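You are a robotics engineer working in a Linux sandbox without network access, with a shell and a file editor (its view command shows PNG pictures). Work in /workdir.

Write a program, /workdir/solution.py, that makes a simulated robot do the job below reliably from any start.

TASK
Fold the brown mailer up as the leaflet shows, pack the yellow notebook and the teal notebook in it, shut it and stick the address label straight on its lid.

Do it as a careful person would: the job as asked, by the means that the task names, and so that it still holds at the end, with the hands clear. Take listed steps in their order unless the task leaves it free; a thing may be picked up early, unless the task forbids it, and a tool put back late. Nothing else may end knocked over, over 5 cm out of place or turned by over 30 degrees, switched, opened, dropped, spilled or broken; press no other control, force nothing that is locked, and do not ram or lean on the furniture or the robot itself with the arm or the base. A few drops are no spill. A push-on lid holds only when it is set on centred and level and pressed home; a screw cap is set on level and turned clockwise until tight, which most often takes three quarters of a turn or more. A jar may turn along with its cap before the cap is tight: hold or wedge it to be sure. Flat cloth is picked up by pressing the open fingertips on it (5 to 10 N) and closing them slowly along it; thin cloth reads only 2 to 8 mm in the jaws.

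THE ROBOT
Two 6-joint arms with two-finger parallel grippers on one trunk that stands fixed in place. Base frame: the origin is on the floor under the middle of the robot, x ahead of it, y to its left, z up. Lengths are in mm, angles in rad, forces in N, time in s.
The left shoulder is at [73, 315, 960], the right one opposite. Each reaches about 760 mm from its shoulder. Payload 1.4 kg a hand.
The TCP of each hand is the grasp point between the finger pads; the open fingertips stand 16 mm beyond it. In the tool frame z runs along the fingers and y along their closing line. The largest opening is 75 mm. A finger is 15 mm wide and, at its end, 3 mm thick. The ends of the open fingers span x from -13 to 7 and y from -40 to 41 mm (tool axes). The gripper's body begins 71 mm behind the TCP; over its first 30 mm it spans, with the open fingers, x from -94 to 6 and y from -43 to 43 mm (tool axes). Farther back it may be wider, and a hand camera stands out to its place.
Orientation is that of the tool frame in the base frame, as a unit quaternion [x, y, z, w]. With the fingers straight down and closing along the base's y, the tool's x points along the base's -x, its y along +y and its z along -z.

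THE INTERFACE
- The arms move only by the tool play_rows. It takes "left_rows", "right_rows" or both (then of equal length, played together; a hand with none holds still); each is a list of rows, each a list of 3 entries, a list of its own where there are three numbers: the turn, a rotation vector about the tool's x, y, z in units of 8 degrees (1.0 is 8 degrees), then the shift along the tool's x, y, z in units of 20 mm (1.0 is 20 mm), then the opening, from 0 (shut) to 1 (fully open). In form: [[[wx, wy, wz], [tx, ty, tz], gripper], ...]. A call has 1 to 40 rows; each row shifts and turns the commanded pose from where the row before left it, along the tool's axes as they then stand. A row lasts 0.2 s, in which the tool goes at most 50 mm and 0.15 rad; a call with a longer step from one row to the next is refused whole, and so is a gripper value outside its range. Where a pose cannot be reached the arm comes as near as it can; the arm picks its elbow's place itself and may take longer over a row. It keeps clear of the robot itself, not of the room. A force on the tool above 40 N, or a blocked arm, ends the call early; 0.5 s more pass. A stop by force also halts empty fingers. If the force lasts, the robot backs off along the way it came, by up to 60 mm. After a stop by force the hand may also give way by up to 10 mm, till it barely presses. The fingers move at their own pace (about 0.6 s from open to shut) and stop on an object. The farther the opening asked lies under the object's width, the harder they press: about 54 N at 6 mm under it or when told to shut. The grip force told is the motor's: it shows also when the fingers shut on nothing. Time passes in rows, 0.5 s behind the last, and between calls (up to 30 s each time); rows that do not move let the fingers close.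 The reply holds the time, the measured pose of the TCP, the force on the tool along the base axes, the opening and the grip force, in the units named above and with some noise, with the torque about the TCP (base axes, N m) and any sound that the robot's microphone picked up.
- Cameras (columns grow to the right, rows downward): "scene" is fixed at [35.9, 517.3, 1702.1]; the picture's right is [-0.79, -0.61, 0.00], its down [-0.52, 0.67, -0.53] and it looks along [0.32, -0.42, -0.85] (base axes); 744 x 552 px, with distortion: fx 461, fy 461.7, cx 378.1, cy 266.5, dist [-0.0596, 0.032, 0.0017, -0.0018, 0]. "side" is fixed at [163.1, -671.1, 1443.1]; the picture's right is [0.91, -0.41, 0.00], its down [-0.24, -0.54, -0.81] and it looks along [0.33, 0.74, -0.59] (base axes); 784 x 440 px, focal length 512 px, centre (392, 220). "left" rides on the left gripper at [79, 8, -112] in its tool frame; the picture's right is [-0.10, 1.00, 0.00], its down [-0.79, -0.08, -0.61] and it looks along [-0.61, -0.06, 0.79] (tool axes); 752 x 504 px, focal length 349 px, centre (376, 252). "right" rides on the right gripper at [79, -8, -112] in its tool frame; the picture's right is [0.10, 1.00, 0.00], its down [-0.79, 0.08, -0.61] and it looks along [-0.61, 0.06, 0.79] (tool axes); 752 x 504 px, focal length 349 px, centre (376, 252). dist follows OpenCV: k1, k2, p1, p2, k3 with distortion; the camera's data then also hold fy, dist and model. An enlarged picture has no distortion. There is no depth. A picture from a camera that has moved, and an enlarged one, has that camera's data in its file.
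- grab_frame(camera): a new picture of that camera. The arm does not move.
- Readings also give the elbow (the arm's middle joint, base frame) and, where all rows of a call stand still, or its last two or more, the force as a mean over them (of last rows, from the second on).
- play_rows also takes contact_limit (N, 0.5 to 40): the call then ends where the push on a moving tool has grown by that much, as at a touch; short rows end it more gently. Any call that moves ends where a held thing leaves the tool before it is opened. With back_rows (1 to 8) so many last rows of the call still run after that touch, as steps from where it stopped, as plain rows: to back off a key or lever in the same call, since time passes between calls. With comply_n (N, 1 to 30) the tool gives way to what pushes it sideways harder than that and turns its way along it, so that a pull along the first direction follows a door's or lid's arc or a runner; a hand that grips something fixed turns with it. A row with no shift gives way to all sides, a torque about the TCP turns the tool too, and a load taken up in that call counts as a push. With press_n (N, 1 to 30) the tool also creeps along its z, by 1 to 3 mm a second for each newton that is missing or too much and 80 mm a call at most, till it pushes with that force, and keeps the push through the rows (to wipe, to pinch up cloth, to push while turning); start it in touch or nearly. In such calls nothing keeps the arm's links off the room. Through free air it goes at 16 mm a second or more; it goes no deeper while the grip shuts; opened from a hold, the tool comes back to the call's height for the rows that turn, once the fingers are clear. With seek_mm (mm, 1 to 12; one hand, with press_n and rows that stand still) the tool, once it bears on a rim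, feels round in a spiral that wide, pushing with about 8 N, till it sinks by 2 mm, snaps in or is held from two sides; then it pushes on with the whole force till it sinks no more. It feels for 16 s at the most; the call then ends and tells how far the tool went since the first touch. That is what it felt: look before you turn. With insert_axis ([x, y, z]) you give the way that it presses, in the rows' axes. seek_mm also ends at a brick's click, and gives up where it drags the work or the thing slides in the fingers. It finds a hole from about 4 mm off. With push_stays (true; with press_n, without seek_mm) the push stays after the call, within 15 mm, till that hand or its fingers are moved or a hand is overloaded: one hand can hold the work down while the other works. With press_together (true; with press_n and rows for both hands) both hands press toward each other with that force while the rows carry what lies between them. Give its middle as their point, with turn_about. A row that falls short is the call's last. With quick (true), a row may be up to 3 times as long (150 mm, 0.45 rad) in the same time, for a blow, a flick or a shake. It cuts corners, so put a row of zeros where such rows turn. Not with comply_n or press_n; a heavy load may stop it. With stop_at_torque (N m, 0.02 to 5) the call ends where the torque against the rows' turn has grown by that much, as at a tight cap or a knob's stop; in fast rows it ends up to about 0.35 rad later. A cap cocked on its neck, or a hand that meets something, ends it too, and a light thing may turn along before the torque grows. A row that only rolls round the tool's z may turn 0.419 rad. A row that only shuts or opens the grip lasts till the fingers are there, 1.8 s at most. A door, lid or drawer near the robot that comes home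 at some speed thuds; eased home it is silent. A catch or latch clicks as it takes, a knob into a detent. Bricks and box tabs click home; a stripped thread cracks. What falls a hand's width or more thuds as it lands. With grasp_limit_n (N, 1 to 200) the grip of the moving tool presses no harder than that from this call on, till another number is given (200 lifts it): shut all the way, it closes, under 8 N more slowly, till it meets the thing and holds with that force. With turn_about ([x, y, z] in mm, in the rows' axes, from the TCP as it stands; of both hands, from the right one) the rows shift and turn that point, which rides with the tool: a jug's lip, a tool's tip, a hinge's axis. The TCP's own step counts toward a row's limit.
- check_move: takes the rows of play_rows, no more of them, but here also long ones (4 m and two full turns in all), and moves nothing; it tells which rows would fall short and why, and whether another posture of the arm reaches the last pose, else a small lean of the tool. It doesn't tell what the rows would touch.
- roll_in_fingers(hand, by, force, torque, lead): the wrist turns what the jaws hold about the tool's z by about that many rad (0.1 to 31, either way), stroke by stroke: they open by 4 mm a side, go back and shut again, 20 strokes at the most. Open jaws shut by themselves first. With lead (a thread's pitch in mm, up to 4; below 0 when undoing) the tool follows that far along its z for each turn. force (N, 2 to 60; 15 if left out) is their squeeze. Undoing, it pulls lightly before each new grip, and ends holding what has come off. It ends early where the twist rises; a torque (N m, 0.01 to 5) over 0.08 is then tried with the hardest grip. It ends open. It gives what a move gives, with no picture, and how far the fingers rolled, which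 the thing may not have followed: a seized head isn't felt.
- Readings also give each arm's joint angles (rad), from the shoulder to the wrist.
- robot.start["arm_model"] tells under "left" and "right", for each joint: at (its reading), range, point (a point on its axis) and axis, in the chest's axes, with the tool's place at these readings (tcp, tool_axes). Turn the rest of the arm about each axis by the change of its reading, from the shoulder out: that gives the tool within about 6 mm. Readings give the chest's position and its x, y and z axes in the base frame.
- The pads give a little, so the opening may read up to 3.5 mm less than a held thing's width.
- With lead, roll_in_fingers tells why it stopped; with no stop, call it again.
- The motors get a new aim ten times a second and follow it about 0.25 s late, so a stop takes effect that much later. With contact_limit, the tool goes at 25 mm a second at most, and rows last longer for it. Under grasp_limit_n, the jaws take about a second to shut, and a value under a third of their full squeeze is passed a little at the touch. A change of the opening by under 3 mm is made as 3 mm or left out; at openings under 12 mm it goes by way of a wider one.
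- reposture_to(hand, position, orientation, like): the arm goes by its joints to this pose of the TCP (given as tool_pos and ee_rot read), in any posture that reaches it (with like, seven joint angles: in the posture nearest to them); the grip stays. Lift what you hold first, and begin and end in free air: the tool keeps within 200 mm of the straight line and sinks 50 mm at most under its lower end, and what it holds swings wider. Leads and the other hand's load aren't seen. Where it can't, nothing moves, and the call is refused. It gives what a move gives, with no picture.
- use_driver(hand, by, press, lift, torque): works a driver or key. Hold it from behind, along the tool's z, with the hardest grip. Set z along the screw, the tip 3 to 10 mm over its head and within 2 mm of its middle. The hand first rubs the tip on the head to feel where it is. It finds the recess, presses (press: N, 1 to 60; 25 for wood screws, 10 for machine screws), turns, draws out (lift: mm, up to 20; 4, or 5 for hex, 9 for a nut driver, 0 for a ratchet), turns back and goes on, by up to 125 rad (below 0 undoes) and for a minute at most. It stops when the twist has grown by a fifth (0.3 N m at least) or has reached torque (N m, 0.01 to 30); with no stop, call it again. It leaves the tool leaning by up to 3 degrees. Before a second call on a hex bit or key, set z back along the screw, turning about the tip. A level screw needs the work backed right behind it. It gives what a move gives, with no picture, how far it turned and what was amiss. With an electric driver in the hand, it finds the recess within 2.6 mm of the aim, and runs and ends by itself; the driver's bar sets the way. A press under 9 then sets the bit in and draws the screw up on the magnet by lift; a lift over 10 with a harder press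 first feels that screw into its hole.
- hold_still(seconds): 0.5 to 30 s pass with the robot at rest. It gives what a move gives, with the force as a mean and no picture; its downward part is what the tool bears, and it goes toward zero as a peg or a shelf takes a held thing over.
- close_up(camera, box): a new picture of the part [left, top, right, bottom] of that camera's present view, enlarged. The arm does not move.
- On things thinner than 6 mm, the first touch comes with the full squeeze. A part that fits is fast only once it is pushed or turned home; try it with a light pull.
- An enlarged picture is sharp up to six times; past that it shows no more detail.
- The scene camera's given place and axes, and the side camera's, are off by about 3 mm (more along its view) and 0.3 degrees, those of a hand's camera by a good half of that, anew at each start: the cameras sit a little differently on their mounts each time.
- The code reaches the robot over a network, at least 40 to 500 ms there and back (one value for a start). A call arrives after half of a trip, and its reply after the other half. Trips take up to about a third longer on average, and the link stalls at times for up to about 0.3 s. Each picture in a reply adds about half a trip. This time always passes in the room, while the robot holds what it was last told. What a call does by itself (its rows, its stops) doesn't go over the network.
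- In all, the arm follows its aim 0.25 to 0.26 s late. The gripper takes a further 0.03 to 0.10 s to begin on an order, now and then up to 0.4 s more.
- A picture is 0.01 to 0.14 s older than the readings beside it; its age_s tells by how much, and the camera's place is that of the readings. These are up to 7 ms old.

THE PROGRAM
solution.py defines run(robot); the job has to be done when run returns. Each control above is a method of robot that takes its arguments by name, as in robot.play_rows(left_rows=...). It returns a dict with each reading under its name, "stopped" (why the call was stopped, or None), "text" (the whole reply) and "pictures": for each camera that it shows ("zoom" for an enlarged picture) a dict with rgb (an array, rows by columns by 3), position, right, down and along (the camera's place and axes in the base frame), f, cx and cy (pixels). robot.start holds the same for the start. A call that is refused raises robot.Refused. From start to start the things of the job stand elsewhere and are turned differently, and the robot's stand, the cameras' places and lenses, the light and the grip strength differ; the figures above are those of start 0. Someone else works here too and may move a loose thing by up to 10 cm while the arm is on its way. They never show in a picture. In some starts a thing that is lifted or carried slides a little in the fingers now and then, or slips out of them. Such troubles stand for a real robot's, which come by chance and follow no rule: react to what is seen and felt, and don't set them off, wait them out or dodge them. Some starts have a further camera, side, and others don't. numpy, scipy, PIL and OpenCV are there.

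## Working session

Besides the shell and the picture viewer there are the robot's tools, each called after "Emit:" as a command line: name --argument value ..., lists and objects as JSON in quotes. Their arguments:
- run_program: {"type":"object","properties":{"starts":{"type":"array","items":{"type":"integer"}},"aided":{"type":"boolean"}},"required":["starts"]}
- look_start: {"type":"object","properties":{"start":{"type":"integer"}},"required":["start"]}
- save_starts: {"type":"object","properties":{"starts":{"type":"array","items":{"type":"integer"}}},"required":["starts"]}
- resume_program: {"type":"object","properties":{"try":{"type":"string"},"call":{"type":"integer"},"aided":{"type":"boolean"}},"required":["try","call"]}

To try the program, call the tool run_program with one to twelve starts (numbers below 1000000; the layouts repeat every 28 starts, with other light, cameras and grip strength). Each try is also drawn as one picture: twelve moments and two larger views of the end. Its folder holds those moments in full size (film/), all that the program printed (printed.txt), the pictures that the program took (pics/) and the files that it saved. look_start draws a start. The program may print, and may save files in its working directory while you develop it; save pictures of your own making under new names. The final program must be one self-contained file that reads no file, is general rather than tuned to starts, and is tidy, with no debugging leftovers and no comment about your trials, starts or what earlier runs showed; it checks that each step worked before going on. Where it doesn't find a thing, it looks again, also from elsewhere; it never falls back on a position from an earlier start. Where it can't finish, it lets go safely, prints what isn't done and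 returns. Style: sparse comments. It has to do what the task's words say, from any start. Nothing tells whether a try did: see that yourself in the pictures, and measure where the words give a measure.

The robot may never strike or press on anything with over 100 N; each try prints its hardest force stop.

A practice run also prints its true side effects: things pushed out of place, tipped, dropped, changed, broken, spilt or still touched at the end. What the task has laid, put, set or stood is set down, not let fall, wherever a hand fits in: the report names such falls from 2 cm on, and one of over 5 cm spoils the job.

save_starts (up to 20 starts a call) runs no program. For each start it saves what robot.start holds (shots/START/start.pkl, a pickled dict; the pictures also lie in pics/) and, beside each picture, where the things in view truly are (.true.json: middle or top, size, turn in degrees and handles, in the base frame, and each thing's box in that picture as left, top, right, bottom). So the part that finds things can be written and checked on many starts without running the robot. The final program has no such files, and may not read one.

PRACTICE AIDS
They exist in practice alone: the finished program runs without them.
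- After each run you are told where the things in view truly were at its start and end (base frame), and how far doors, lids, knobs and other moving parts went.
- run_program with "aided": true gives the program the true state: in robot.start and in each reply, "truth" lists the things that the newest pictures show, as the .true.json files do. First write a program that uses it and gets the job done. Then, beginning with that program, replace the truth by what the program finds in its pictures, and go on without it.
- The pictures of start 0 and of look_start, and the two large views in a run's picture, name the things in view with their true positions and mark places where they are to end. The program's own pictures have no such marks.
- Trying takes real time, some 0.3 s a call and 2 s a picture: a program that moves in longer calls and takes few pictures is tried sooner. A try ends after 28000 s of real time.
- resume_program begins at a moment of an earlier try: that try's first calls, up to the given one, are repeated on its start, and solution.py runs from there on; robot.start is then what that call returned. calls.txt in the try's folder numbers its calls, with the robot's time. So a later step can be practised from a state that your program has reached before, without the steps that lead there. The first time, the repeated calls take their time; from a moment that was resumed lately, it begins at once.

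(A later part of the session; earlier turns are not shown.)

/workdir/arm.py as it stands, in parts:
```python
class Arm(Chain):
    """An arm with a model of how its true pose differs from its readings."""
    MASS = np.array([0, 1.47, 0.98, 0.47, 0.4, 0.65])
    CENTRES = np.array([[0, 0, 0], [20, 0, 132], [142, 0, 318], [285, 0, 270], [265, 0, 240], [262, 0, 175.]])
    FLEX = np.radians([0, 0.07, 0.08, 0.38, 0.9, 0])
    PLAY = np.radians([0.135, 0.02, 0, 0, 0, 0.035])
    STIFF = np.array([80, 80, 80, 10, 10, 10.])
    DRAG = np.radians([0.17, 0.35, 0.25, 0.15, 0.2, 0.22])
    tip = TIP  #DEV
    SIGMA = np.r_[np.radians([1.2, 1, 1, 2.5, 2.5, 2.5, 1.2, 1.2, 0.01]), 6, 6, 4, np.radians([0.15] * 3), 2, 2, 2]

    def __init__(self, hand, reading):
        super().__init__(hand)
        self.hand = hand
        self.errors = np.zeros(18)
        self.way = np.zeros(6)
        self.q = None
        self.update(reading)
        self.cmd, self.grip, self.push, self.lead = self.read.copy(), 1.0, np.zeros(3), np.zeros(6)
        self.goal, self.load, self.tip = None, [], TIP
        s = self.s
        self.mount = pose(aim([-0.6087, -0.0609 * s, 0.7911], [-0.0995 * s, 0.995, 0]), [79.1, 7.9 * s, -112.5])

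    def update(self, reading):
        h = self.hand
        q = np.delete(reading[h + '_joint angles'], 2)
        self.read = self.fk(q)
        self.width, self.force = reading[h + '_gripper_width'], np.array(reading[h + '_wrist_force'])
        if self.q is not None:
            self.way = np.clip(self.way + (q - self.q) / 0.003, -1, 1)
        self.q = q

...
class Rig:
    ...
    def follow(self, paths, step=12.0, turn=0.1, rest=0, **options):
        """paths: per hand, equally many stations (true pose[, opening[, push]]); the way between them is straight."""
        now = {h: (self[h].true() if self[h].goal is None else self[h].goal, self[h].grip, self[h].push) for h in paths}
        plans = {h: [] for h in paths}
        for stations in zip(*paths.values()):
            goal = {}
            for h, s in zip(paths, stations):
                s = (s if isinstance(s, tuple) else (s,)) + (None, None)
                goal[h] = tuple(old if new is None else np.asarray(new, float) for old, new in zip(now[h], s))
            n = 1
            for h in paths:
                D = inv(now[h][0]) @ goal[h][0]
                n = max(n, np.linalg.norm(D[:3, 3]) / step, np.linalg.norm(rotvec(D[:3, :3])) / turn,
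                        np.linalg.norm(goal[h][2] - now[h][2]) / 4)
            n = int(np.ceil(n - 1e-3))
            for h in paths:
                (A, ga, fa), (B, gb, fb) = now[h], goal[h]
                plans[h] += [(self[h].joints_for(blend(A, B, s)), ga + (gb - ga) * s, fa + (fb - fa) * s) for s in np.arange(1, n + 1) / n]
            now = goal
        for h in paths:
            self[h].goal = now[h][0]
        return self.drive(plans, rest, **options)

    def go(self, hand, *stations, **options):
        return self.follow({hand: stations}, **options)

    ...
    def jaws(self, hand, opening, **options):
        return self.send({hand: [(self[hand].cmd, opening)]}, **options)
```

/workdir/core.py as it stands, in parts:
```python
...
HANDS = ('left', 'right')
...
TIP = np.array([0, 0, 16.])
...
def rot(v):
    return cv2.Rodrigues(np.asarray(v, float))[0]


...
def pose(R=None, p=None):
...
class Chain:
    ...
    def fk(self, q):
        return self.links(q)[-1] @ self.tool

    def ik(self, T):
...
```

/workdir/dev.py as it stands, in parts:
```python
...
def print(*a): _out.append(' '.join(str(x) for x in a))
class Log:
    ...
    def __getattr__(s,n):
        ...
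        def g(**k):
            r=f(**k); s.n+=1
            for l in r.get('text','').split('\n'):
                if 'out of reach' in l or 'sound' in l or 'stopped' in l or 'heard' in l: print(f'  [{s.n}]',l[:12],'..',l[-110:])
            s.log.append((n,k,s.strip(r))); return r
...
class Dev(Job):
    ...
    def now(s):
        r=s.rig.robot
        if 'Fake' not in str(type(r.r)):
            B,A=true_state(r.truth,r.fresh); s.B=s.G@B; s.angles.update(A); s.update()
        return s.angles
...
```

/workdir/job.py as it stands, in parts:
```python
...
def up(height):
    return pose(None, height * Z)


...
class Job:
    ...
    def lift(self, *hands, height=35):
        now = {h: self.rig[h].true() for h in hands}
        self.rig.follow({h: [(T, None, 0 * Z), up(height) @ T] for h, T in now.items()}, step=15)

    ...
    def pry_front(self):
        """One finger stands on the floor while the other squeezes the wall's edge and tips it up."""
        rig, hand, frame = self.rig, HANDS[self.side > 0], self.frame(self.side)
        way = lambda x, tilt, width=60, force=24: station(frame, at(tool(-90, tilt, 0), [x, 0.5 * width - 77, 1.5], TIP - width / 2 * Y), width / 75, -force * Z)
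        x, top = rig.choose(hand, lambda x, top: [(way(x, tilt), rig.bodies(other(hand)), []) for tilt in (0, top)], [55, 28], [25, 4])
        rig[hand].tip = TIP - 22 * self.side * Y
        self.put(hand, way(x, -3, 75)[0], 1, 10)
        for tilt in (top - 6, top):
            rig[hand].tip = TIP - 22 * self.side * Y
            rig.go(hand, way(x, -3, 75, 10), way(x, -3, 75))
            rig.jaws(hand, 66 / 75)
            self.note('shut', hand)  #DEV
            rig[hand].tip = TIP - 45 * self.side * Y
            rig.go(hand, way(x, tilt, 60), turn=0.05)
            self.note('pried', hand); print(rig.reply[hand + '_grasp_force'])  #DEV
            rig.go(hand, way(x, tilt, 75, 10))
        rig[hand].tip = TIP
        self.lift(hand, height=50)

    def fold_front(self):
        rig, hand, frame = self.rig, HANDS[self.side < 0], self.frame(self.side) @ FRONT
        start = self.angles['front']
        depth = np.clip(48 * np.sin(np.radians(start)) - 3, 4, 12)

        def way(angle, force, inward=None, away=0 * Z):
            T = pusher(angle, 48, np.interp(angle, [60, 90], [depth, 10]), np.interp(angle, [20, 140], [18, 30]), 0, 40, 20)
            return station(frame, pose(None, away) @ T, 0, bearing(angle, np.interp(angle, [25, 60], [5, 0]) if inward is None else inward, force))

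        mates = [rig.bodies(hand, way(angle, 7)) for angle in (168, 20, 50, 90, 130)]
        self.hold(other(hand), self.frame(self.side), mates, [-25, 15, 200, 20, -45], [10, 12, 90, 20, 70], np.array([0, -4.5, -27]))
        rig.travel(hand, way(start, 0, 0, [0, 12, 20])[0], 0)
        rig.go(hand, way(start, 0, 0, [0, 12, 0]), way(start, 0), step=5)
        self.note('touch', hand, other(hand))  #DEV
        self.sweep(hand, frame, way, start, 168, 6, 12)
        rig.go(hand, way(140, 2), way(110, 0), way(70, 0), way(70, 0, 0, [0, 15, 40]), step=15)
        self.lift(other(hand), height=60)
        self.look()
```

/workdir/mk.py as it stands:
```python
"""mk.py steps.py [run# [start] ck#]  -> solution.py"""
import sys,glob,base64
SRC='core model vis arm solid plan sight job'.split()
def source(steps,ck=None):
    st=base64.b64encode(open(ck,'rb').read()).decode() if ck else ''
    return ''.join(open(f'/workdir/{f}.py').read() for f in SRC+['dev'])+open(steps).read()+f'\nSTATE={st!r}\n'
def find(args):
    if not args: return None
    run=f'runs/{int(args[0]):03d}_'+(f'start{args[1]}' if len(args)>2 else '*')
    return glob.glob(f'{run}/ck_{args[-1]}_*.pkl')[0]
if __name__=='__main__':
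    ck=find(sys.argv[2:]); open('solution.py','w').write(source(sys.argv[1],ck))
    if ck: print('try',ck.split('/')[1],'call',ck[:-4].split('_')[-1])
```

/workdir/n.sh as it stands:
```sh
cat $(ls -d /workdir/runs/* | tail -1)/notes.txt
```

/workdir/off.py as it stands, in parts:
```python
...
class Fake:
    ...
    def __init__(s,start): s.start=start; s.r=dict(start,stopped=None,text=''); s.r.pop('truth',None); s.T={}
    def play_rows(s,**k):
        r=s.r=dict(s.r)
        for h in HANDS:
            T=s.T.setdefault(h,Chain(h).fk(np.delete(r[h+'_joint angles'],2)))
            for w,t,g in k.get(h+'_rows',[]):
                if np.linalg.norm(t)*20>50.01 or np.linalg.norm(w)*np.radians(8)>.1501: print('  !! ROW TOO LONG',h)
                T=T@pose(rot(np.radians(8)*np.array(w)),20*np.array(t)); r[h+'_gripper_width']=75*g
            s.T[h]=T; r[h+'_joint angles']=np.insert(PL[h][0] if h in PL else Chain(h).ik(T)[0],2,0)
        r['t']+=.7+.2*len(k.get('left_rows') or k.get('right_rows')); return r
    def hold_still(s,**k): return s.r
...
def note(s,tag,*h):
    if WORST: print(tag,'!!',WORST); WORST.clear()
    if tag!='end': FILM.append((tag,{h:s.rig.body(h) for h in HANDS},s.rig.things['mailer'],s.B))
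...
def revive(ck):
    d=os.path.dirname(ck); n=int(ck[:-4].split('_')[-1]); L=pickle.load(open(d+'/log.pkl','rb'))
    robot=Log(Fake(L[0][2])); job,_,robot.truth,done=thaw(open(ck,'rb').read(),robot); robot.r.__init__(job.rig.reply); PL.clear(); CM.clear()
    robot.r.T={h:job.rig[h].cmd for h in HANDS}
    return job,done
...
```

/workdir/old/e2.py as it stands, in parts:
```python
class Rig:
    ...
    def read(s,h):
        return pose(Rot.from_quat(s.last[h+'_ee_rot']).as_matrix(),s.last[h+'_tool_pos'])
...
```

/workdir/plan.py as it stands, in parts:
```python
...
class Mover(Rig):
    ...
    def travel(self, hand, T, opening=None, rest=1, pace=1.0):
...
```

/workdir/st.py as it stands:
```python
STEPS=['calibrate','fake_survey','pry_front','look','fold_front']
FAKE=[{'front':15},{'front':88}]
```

```bash
cd /workdir && cat > q.py <<'E'
import sys,re; sys.argv=['x']
from off import *
out=[]
def replay(run,ck):
    job,done=revive(mk.find(ck)); rig=job.rig
    L=pickle.load(open(glob.glob(f'runs/{run:03d}_*')[0]+'/log.pkl','rb'))
    cmd={h:rig[h].cmd for h in HANDS}; Q={h:rig[h].q for h in HANDS}
    for i,(n,k,r) in enumerate(L[1:]):
        if n!='play_rows': continue
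        c0,Q0=dict(cmd),Q
        for h in HANDS:
            for w,t,g in k.get(h+'_rows',[]): cmd[h]=cmd[h]@pose(rot(np.radians(8)*np.array(w)),20*np.array(t))
        Q={h:np.delete(r[h+'_joint angles'],2) for h in HANDS}
        h='left' if 'left_rows' in k else 'right'; a=rig[h]; rows=k[h+'_rows']; d=lambda A,B:np.linalg.norm(A[:3,3]-B[:3,3])
        dq=np.degrees(a.ik(cmd[h])[0]-(Q0 if r['stopped'] else Q)[h]); 
        if (np.abs(dq).max()>9.5 and len(rows)>1 and 'out of reach' not in r['text']) or r['stopped']:
            out.append((np.abs(dq[3]),f"{run} {i} {h[0]} n={len(rows)} step={max(20*np.linalg.norm(x[1]) for x in rows):.0f} lag0={d(c0[h],a.fk(Q0[h])):.0f} lag1={d(cmd[h],a.fk((Q0 if r['stopped'] else Q)[h])):.0f} moved={d(a.fk(Q0[h]),a.fk(Q[h])):.0f} dq={dq} {(r['stopped'] or '')[:60]}"))
        if r['stopped']: cmd={h:rig[h].fk(Q[h]) for h in HANDS}
for n in range(30,38): replay(n,['28','2'])
replay(27,['23','4'])
for _,l in sorted(out,reverse=True)[:26]: print(l)
E
python q.py
```

```text
36 8 r n=11 step=13 lag0=0 lag1=84 moved=20 dq=[  0.    6.9   2.4 -17.2   1.9  -3.6] 
33 48 r n=11 step=15 lag0=85 lag1=72 moved=76 dq=[ 0.2  0.8 -0.4 16.8  5.  -1.3] 
35 4 r n=12 step=5 lag0=60 lag1=82 moved=16 dq=[  0.2   7.3   2.4 -16.2   0.7  -3.7] 
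37 8 r n=11 step=7 lag0=54 lag1=77 moved=23 dq=[  0.    7.    1.5 -14.7   1.3  -3.6] 
32 34 l n=2 step=7 lag0=72 lag1=69 moved=1 dq=[ -2.3   3.4  -2.  -14.4   6.1  -3.7] 
30 5 l n=2 step=16 lag0=83 lag1=105 moved=9 dq=[ -1.5  -1.8  -3.8 -14.1   4.9  -2.2] stopped in row 2 (left hand): the arm was blocked (hand on s
30 4 l n=3 step=38 lag0=7 lag1=83 moved=17 dq=[ -1.6  -0.1  -2.3 -13.6   5.5  -2.5] 
32 39 l n=2 step=11 lag0=70 lag1=70 moved=2 dq=[ -1.8   1.   -1.3 -13.5   6.4  -3.1] 
32 32 l n=2 step=7 lag0=74 lag1=72 moved=5 dq=[ -2.    1.4  -1.8 -13.4   6.6  -3.4] 
36 4 r n=9 step=8 lag0=59 lag1=72 moved=20 dq=[  0.    7.7   2.1 -13.3  -1.3  -3.3] 
37 4 r n=9 step=7 lag0=58 lag1=66 moved=19 dq=[  0.2   6.7   2.4 -12.8  -0.7  -2.6] 
32 30 l n=3 step=4 lag0=68 lag1=75 moved=9 dq=[ -1.8   0.7  -2.4 -12.7   5.1  -3.3] 
32 10 r n=5 step=4 lag0=59 lag1=63 moved=10 dq=[  0.2   5.7   1.3 -12.2   0.5  -2.3] 
32 31 l n=2 step=10 lag0=75 lag1=74 moved=18 dq=[ -1.9   0.4  -2.3 -11.9   6.1  -3. ] 
32 9 r n=3 step=4 lag0=54 lag1=59 moved=4 dq=[ -0.    6.    2.5 -11.4  -1.4  -2.4] 
33 10 r n=1 step=6 lag0=90 lag1=95 moved=10 dq=[  0.2  10.3   4.6 -10.9  -6.1  -0. ] stopped in row 1 (right hand): the force on the tool passed 
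27 14 l n=3 step=28 lag0=11 lag1=68 moved=12 dq=[  2.7   0.5  -0.6 -10.5  -9.6   3. ] 
36 9 r n=3 step=16 lag0=84 lag1=51 moved=7 dq=[ -0.1   3.4   1.2 -10.5   2.7  -2. ] 
32 28 l n=2 step=7 lag0=69 lag1=68 moved=9 dq=[ -1.4   0.4  -2.6 -10.5   4.8  -2.9] 
34 3 r n=18 step=7 lag0=57 lag1=53 moved=28 dq=[ 0.6  5.1  1.2 -9.9  0.5 -2. ] 
32 27 l n=2 step=6 lag0=68 lag1=69 moved=10 dq=[-1.5 -1.  -2.4 -9.6  4.8 -2.4] 
27 9 l n=3 step=30 lag0=11 lag1=64 moved=13 dq=[ 2.7  0.7 -0.9 -9.5 -9.2  3. ] 
32 8 r n=3 step=3 lag0=52 lag1=54 moved=4 dq=[ 0.   6.2  2.4 -9.5 -3.2 -2. ] 
27 15 l n=4 step=14 lag0=68 lag1=79 moved=12 dq=[  2.8  -2.   -1.9  -8.9 -10.1   3.1] 
27 30 l n=4 step=15 lag0=64 lag1=81 moved=10 dq=[  2.7  -2.1  -2.3  -8.8 -10.2   3.3] 
31 13 r n=9 step=16 lag0=2 lag1=88 moved=34 dq=[-0.2  7.4  3.1 -8.7  9.7 -3. ] 
```

```bash
cd /workdir && python q.py | grep -c . ; sed -i 's/sorted(out,reverse=True)\[:26\]/[o for o in out if "stopped" in o[1]]/' q.py; python q.py; python - <<'E'
import pickle
L=pickle.load(open('runs/037_start15/log.pkl','rb'))
for n,k,r in L[19:23]:
    print(n,{a:[[[round(x*8,1) for x in w],[round(x*20,1) for x in t],g] for w,t,g in b] for a,b in k.items() if 'rows' in a}); print(r['t'],r['left_tool_pos'],r['left_wrist_force'],r['left_joint angles'],r['right_tool_pos'],r['stopped'])
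print([l for l in L[21][2]['text'].split('\n') if not l.startswith(('left_','right_','chest'))])
E
grep -v "^truly" runs/037_start15/printed.txt | head
```

```text
26
30 5 l n=2 step=16 lag0=83 lag1=105 moved=9 dq=[ -1.5  -1.8  -3.8 -14.1   4.9  -2.2] stopped in row 2 (left hand): the arm was blocked (hand on s
33 10 r n=1 step=6 lag0=90 lag1=95 moved=10 dq=[  0.2  10.3   4.6 -10.9  -6.1  -0. ] stopped in row 1 (right hand): the force on the tool passed 
36 7 r n=1 step=0 lag0=58 lag1=58 moved=5 dq=[ 0.1  6.6  3.3 -6.9 -6.7 -0.2] stopped in row 1 (right hand): the force on the tool passed 
37 20 l n=2 step=30 lag0=37 lag1=92 moved=11 dq=[-1.7 -4.  -4.1 -6.6  3.7 -2.6] stopped in row 2 (left hand): the arm was blocked (hand on s
play_rows {'left_rows': [[[1.2, -0.6, 7.3], [-11.1, -14.7, 21.5], 0.0], [[1.2, -0.8, 6.6], [-11.3, -15.1, 18.0], 0.0], [[1.2, -0.8, 6.6], [-11.4, -15.7, 18.0], 0.0], [[1.2, -0.9, 6.5], [-11.4, -16.2, 18.0], 0.0], [[1.2, -1.0, 6.5], [-11.5, -16.7, 17.8], 0.0], [[1.2, -1.0, 6.5], [-11.7, -17.2, 17.6], 0.0], [[1.2, -1.1, 6.5], [-12.0, -17.6, 17.3], 0.0], [[1.2, -1.2, 6.5], [-12.3, -18.0, 17.0], 0.0], [[1.2, -1.2, 6.5], [-12.6, -18.3, 16.6], 0.0], [[1.2, -1.3, 6.4], [-13.0, -18.5, 16.1], 0.0], [[1.2, -1.4, 6.4], [-13.4, -18.7, 15.5], 0.0], [[1.1, -1.5, 6.4], [-13.9, -18.7, 14.9], 0.0], [[1.1, -1.5, 6.4], [-14.4, -18.7, 14.2], 0.0], [[1.1, -1.6, 6.4], [-14.9, -18.6, 13.5], 0.0], [[1.0, -1.7, 6.3], [-15.5, -18.5, 12.8], 0.0], [[1.0, -1.8, 6.3], [-16.0, -18.2, 12.0], 0.0], [[0.0, 0.0, 0.0], [0.0, 0.0, 0.0], 0.0]]}
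132.0 [282.5, 42.3, 797.5] [0.1, 0.6, 1.8] [0.916, 0.255, 0.0, 2.41, 0.007, 1.471, -0.956] [420.7, -28.9, 777.3] None
play_rows {'left_rows': [[[-0.1, 0.1, -0.1], [2.5, -1.2, 4.3], 0.0], [[0.0, 0.0, -0.0], [1.7, -1.7, 4.4], 0.0], [[0.0, 0.0, -0.0], [1.7, -1.7, 4.4], 0.0], [[0.0, 0.0, -0.0], [1.7, -1.7, 4.4], 0.0], [[-3.0, -0.5, 0.3], [-3.6, 20.1, -0.3], 0.0], [[-2.7, -0.4, 0.4], [-2.6, 17.1, 0.3], 0.0], [[-2.8, -0.3, 0.4], [-2.4, 17.2, 0.5], 0.0]]}
134.0 [296.8, 38.6, 782.6] [-5.9, 1.3, 1.4] [0.895, 0.337, 0.0, 2.393, -0.077, 1.478, -0.979] [420.7, -28.9, 777.2] None
play_rows {'left_rows': [[[-4.4, -1.6, 0.6], [-11.8, 26.0, -9.9], 0.0], [[-3.9, -1.2, 0.5], [-9.6, 23.6, -7.0], 0.0]]}
135.6 [292.5, 40.9, 791.9] [-0.3, -0.2, -1.1] [0.89, 0.298, 0.0, 2.372, 0.016, 1.459, -0.972] [421.1, -27.5, 781.9] stopped in row 2 (left hand): the arm was blocked (hand on something outside); the commanded pose is now the measured one
play_rows {'left_rows': [[[-2.3, 0.1, 1.0], [1.1, 14.3, 3.2], 0.0], [[-2.1, -0.0, 0.7], [1.1, 12.7, 2.6], 0.0], [[-2.1, -0.0, 0.7], [1.3, 12.4, 3.0], 0.0], [[-2.0, 0.0, 0.7], [1.5, 12.0, 3.5], 0.0], [[-2.0, 0.0, 0.7], [1.8, 11.6, 3.9], 0.0], [[-2.0, 0.0, 0.7], [2.0, 11.2, 4.4], 0.0], [[1.5, -0.9, -0.6], [-8.6, -3.7, -11.1], 0.0], [[1.5, -0.3, -0.5], [-4.5, -4.2, -8.6], 0.0], [[2.3, 0.2, -0.7], [-0.8, -14.1, -7.0], 0.0], [[1.9, 0.0, -0.7], [-2.3, -11.3, -6.7], 0.0], [[-0.3, 0.2, 0.0], [-5.0, 2.5, -13.6], 0.0], [[-0.3, -0.1, 0.0], [-6.2, 3.5, -13.8], 0.0], [[0.0, -0.0, -0.0], [-5.0, 1.0, -13.4], 0.0]]}
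138.8 [315.1, 32.5, 863.1] [1.4, -0.1, -2.5] [0.887, 0.106, 0.0, 2.314, 0.138, 1.518, -1.014] [421.6, -27.5, 781.7] None
['t: 135.6', "left joints allow a turn about the tool's z of: [1.047, -3.142]", 'stops so far: 1', 'stopped in row 2 (left hand): the arm was blocked (hand on something outside); the commanded pose is now the measured one']
```

```bash
cd /workdir && python - <<'E'
s=open('job.py').read()
a=s.index("        rig[hand].tip = TIP - 22"); b=s.index("    def fold_front")
s=s[:a]+"""        rig.travel(hand, up(25) @ way(x, -3, 75)[0], 1)
        for attempt in range(4):
            rig[hand].tip = TIP - 22 * self.side * Y
            rig.go(hand, (up(4) @ way(x, -3, 75)[0], 1, 0 * Z), way(x, -3, 75), step=10)
            rig.jaws(hand, 0.7, grasp_limit_n=18.5 / rig[hand].strength)
            self.note('shut', hand); print(rig.reply[hand + '_grasp_force'])  #DEV
            rig[hand].tip = TIP - 45 * self.side * Y
            rig.go(hand, (way(x, top, 66)[0], 0.7), turn=0.05)
            held = rig[hand].width > 56
            self.note('pried', hand); print(rig.reply[hand + '_grasp_force'])  #DEV
            rig.go(hand, way(x, top, 75, 0), up(18) @ way(x, top, 75)[0], up(18) @ way(x, -3, 75)[0], grasp_limit_n=200)
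            self.note('off')  #DEV
            if held and attempt:
                break
        rig[hand].tip = TIP
        self.lift(hand)

"""+s[b:]
open('job.py','w').write(s)
s=open('arm.py').read()
s=s.replace("    tip = TIP  #DEV\n","    tip, strength = TIP, 0.826  #DEV\n")
s=s.replace("""        if self.q is not None:
            self.way""","""        if self.width < 1 and reading[h + '_grasp_force'] > 30:
            self.strength = reading[h + '_grasp_force'] / 54
        if self.q is not None:
            self.way""").replace("        self.q = None\n","        self.q, self.strength = None, 1.0\n")
s=s.replace("np.linalg.norm(goal[h][2] - now[h][2]) / 4)","np.linalg.norm((goal[h][2] - now[h][2]) / [1.4, 1.4, 3.5]))")
open('arm.py','w').write(s)
E
python off.py st.py 28 2 | tail -4; python mk.py st.py 28 2
```

```text
== pry_front 0.7s cpu, t=142
== look 0.0s cpu, t=142
choose right [-20.2  20.9 222.9  18.7 -39.1] 20.0
== fold_front 1.3s cpu, t=172
try 028_start15 call 50
```

Emit:
resume_program --try "028_start15" --call 50 --aided true

```text
start 15: the program ran to its end; ended at 196 s after 45 calls; force stops 1, the hardest at 40 N; side effects: none; picture: runs/038_start15/film.png
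truly, at the start (base frame, mm): brown mailer middle [396.0, -33.0, 761.0], turned -106.0 degrees; yellow notebook middle [515.0, 329.0, 815.0], turned 0.0 degrees; brown mailer inside top [400.0, -34.0, 763.0], turned -106.0 degrees; teal notebook middle [502.0, 274.0, 815.0], turned 0.0 degrees; address label middle [568.0, -345.0, 835.0], turned -91.0 degrees; brown mailer right front ear middle [280.0, -127.0, 761.0], turned to -0.0 degrees (shut 90.0, open 0.0); brown mailer right outer wall middle [362.0, -151.0, 761.0], turned to 0.0 degrees (shut 90.0, open 0.0); brown mailer right wall top middle [355.0, -177.0, 761.0], turned to 0.0 degrees (shut 90.0, open 0.0); brown mailer left front ear middle [347.0, 108.0, 761.0], turned to -0.0 degrees (shut 90.0, open 0.0); brown mailer front wall middle [313.0, -9.0, 761.0], turned to 0.0 degrees (shut 90.0, open 0.0); brown mailer right inner wall middle [347.0, -203.0, 761.0], turned to 0.0 degrees (shut 90.0, open 0.0); brown mailer left inner wall middle [444.0, 137.0, 761.0], turned to 0.0 degrees (shut 90.0, open 0.0); brown mailer left wall top middle [437.0, 111.0, 761.0], turned to 0.0 degrees (shut 90.0, open 0.0); brown mailer left outer wall middle [429.0, 85.0, 761.0], turned to 0.0 degrees (shut 90.0, open 0.0); brown mailer right back ear middle [444.0, -174.0, 761.0], turned to 0.0 degrees (shut 90.0, open 0.0); brown mailer back wall middle [479.0, -57.0, 761.0], turned to -0.0 degrees (shut 90.0, open 0.0)
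truly, at the end (base frame, mm): brown mailer middle [393.0, -31.0, 762.0], turned -106.0 degrees; yellow notebook middle [515.0, 329.0, 815.0], turned 0.0 degrees; brown mailer inside top [396.0, -33.0, 763.0], turned -106.0 degrees; teal notebook middle [502.0, 274.0, 815.0], turned 0.0 degrees; address label middle [568.0, -345.0, 835.0], turned -91.0 degrees; brown mailer front wall middle [332.0, -14.0, 785.0], turned to 88.5 degrees (shut 90.0, open 0.0); brown mailer back wall middle [476.0, -56.0, 762.0], turned to 0.0 degrees (shut 90.0, open 0.0); brown mailer left front ear middle [349.0, 103.0, 784.0], turned to -35.6 degrees (shut 90.0, open 0.0); brown mailer left outer wall middle [427.0, 86.0, 762.0], turned to 0.1 degrees (shut 90.0, open 0.0); brown mailer left back ear middle [509.0, 62.0, 762.0], turned to 0.0 degrees (shut 90.0, open 0.0); brown mailer left wall top middle [434.0, 112.0, 762.0], turned to 0.0 degrees (shut 90.0, open 0.0); brown mailer lid middle [557.0, -79.0, 762.0], turned to -0.0 degrees (shut 90.0, open 0.0); brown mailer right outer wall middle [358.0, -149.0, 762.0], turned to 0.0 degrees (shut 90.0, open 0.0); brown mailer right back ear middle [440.0, -173.0, 762.0], turned to 0.1 degrees (shut 90.0, open 0.0); brown mailer left inner wall middle [442.0, 138.0, 762.0], turned to -0.0 degrees (shut 90.0, open 0.0); brown mailer right front ear middle [284.0, -122.0, 784.0], turned to -35.6 degrees (shut 90.0, open 0.0)
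truly, parts that move: brown mailer right front ear turns from 90 (shut) to 0 (open) degrees: -0 at the start, -74.8 to -0 on the way, -35.6 at the end; brown mailer right outer wall turns from 90 (shut) to 0 (open) degrees: 0 at the start, 0 to 0.1 on the way, 0 at the end; brown mailer right wall top turns from 90 (shut) to 0 (open) degrees: 0 at the start, 0 to 0 on the way, -0 at the end; brown mailer left front ear turns from 90 (shut) to 0 (open) degrees: -0 at the start, -74.8 to -0 on the way, -35.6 at the end; brown mailer front wall turns from 90 (shut) to 0 (open) degrees: 0 at the start, 0 to 159.9 on the way, 88.5 at the end; brown mailer right inner wall turns from 90 (shut) to 0 (open) degrees: 0 at the start, 0 to 0 on the way, -0 at the end; brown mailer left inner wall turns from 90 (shut) to 0 (open) degrees: 0 at the start, 0 to 0 on the way, -0 at the end; brown mailer left wall top turns from 90 (shut) to 0 (open) degrees: 0 at the start, 0 to 0 on the way, 0 at the end
```

```bash
cd /workdir && sh n.sh
```

```text
== pry_front
choose right [55. 28.] 20.0
shut #53 t=109 B=(395.6,-34.3,-105.9)  |r e=[ 2.6 -1.4  0.5] F=[ -0.3  -2.4 -28. ] w=69
21.2
  [54] stopped in r .. ol passed its limit at 40 N (the readings are from after the stop); the commanded pose is now the measured one
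pried #54 t=111 B=(396.2,-34.6,-105.7) front=10 |r e=None F=[ 0.1  0.  -0.2] w=62
0.0
off #55 t=114 B=(397.6,-34.3,-105.9) 
shut #57 t=122 B=(395.6,-33.9,-106.0)  |r e=[-3.5 -3.3 -0.7] F=[ -0.3  -2.4 -26.7] w=64
22.3
pried #58 t=125 B=(396.7,-33.9,-106.1) front=48 |r e=[-7.  -1.8 -2.5] F=[ -0.6  -3.3 -24.1] w=54
5.2
off #59 t=128 B=(397.6,-34.3,-105.9) front=20
shut #61 t=137 B=(394.7,-33.5,-106.0)  |r e=[-5.5 -2.8 -0.2] F=[ -0.1  -2.3 -27.7] w=63
18.6
pried #62 t=140 B=(395.6,-33.5,-105.9) front=59 |r e=[-8.  -0.6 -2.8] F=[ -0.6  -3.3 -23.8] w=52
0.1
off #63 t=143 B=(396.6,-34.1,-106.0) front=26
shut #65 t=148 B=(392.7,-32.9,-106.1) front=40 |r e=[-6.  -0.6 -0.4] F=[ -0.1  -2.4 -28.9] w=54
8.4
pried #66 t=151 B=(392.7,-32.9,-106.1) front=69 |r e=[-8.9  2.5 -3.1] F=[ -0.5  -3.8 -24.5] w=52
0.0
off #67 t=155 B=(393.4,-33.0,-106.1) front=32
done 59s #69 t=157 B=(393.4,-33.0,-106.1) 
== look
done 2s #72 t=159 B=(393.4,-33.0,-106.1) 
== fold_front
choose right [-20.2  20.9 222.9  18.7 -39.1] 20.0
touch #77 t=176 B=(393.4,-33.0,-106.1) front=27 |l e=[-0.6 -2.8 -0.7] F=[ 0.2  4.2 -2.9] w=0 |r e=[-2.2 -0.2 -4.6] F=[  0.5  -4.1 -27.8] w=0
sweep 48 lag -29 rho 39/38 R 6.0 #78 t=177 B=(393.4,-33.0,-106.1) front=72
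sweep 93 lag 10 rho 35/37 R 3.8 #79 t=179 B=(393.4,-33.0,-106.1) front=82
sweep 99 lag 9 rho 34/37 R 4.5 #80 t=180 B=(393.4,-33.0,-106.1) front=90
sweep 107 lag 6 rho 34/36 R 5.2 #81 t=181 B=(393.4,-33.0,-106.1) front=100
sweep 117 lag 3 rho 34/36 R 5.6 #82 t=181 B=(393.4,-33.0,-106.1) front=112
sweep 129 lag 2 rho 34/36 R 5.9 #83 t=182 B=(393.4,-33.0,-106.1) front=128
sweep 144 lag 8 rho 35/36 R 6.0 #84 t=184 B=(393.4,-33.0,-106.1) fearR=-3 fearL=-3 front=136
sweep 152 lag 12 rho 35/36 R 6.5 #85 t=184 B=(393.4,-33.0,-106.1) fearR=-12 fearL=-12 front=141
sweep 156 lag 12 rho 35/36 R 7.4 #86 t=185 B=(393.4,-33.0,-106.1) fearR=-22 fearL=-22 front=145
sweep 160 lag 14 rho 36/36 R 8.3 #87 t=186 B=(393.4,-33.0,-106.1) fearR=-30 fearL=-30 front=148
sweep 161 lag 14 rho 36/36 R 9.3 #88 t=187 B=(393.4,-33.0,-106.1) fearR=-38 fearL=-38 front=150
sweep 163 lag 11 rho 36/36 R 10.3 #89 t=188 B=(393.4,-33.0,-106.1) fearR=-60 fearL=-60 front=156
sweep 168 lag 12 rho 36/36 R 11.0 #90 t=189 B=(393.4,-33.0,-106.1) fearR=-75 fearL=-75 front=160
done 41s #95 t=196 B=(393.4,-32.9,-106.1) fearR=-36 fearL=-36 front=88
```

```bash
cd /workdir && ls
```

```text
arm.py
core.py
dev.py
draw.py
job.py
mk.py
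model.py
n.sh
off.py
old
pics
plan.py
q.py
runs
shots
show.py
sight.py
solid.py
solution.py
st.py
st_front.py
start0
ut.py
v
vis.py
```

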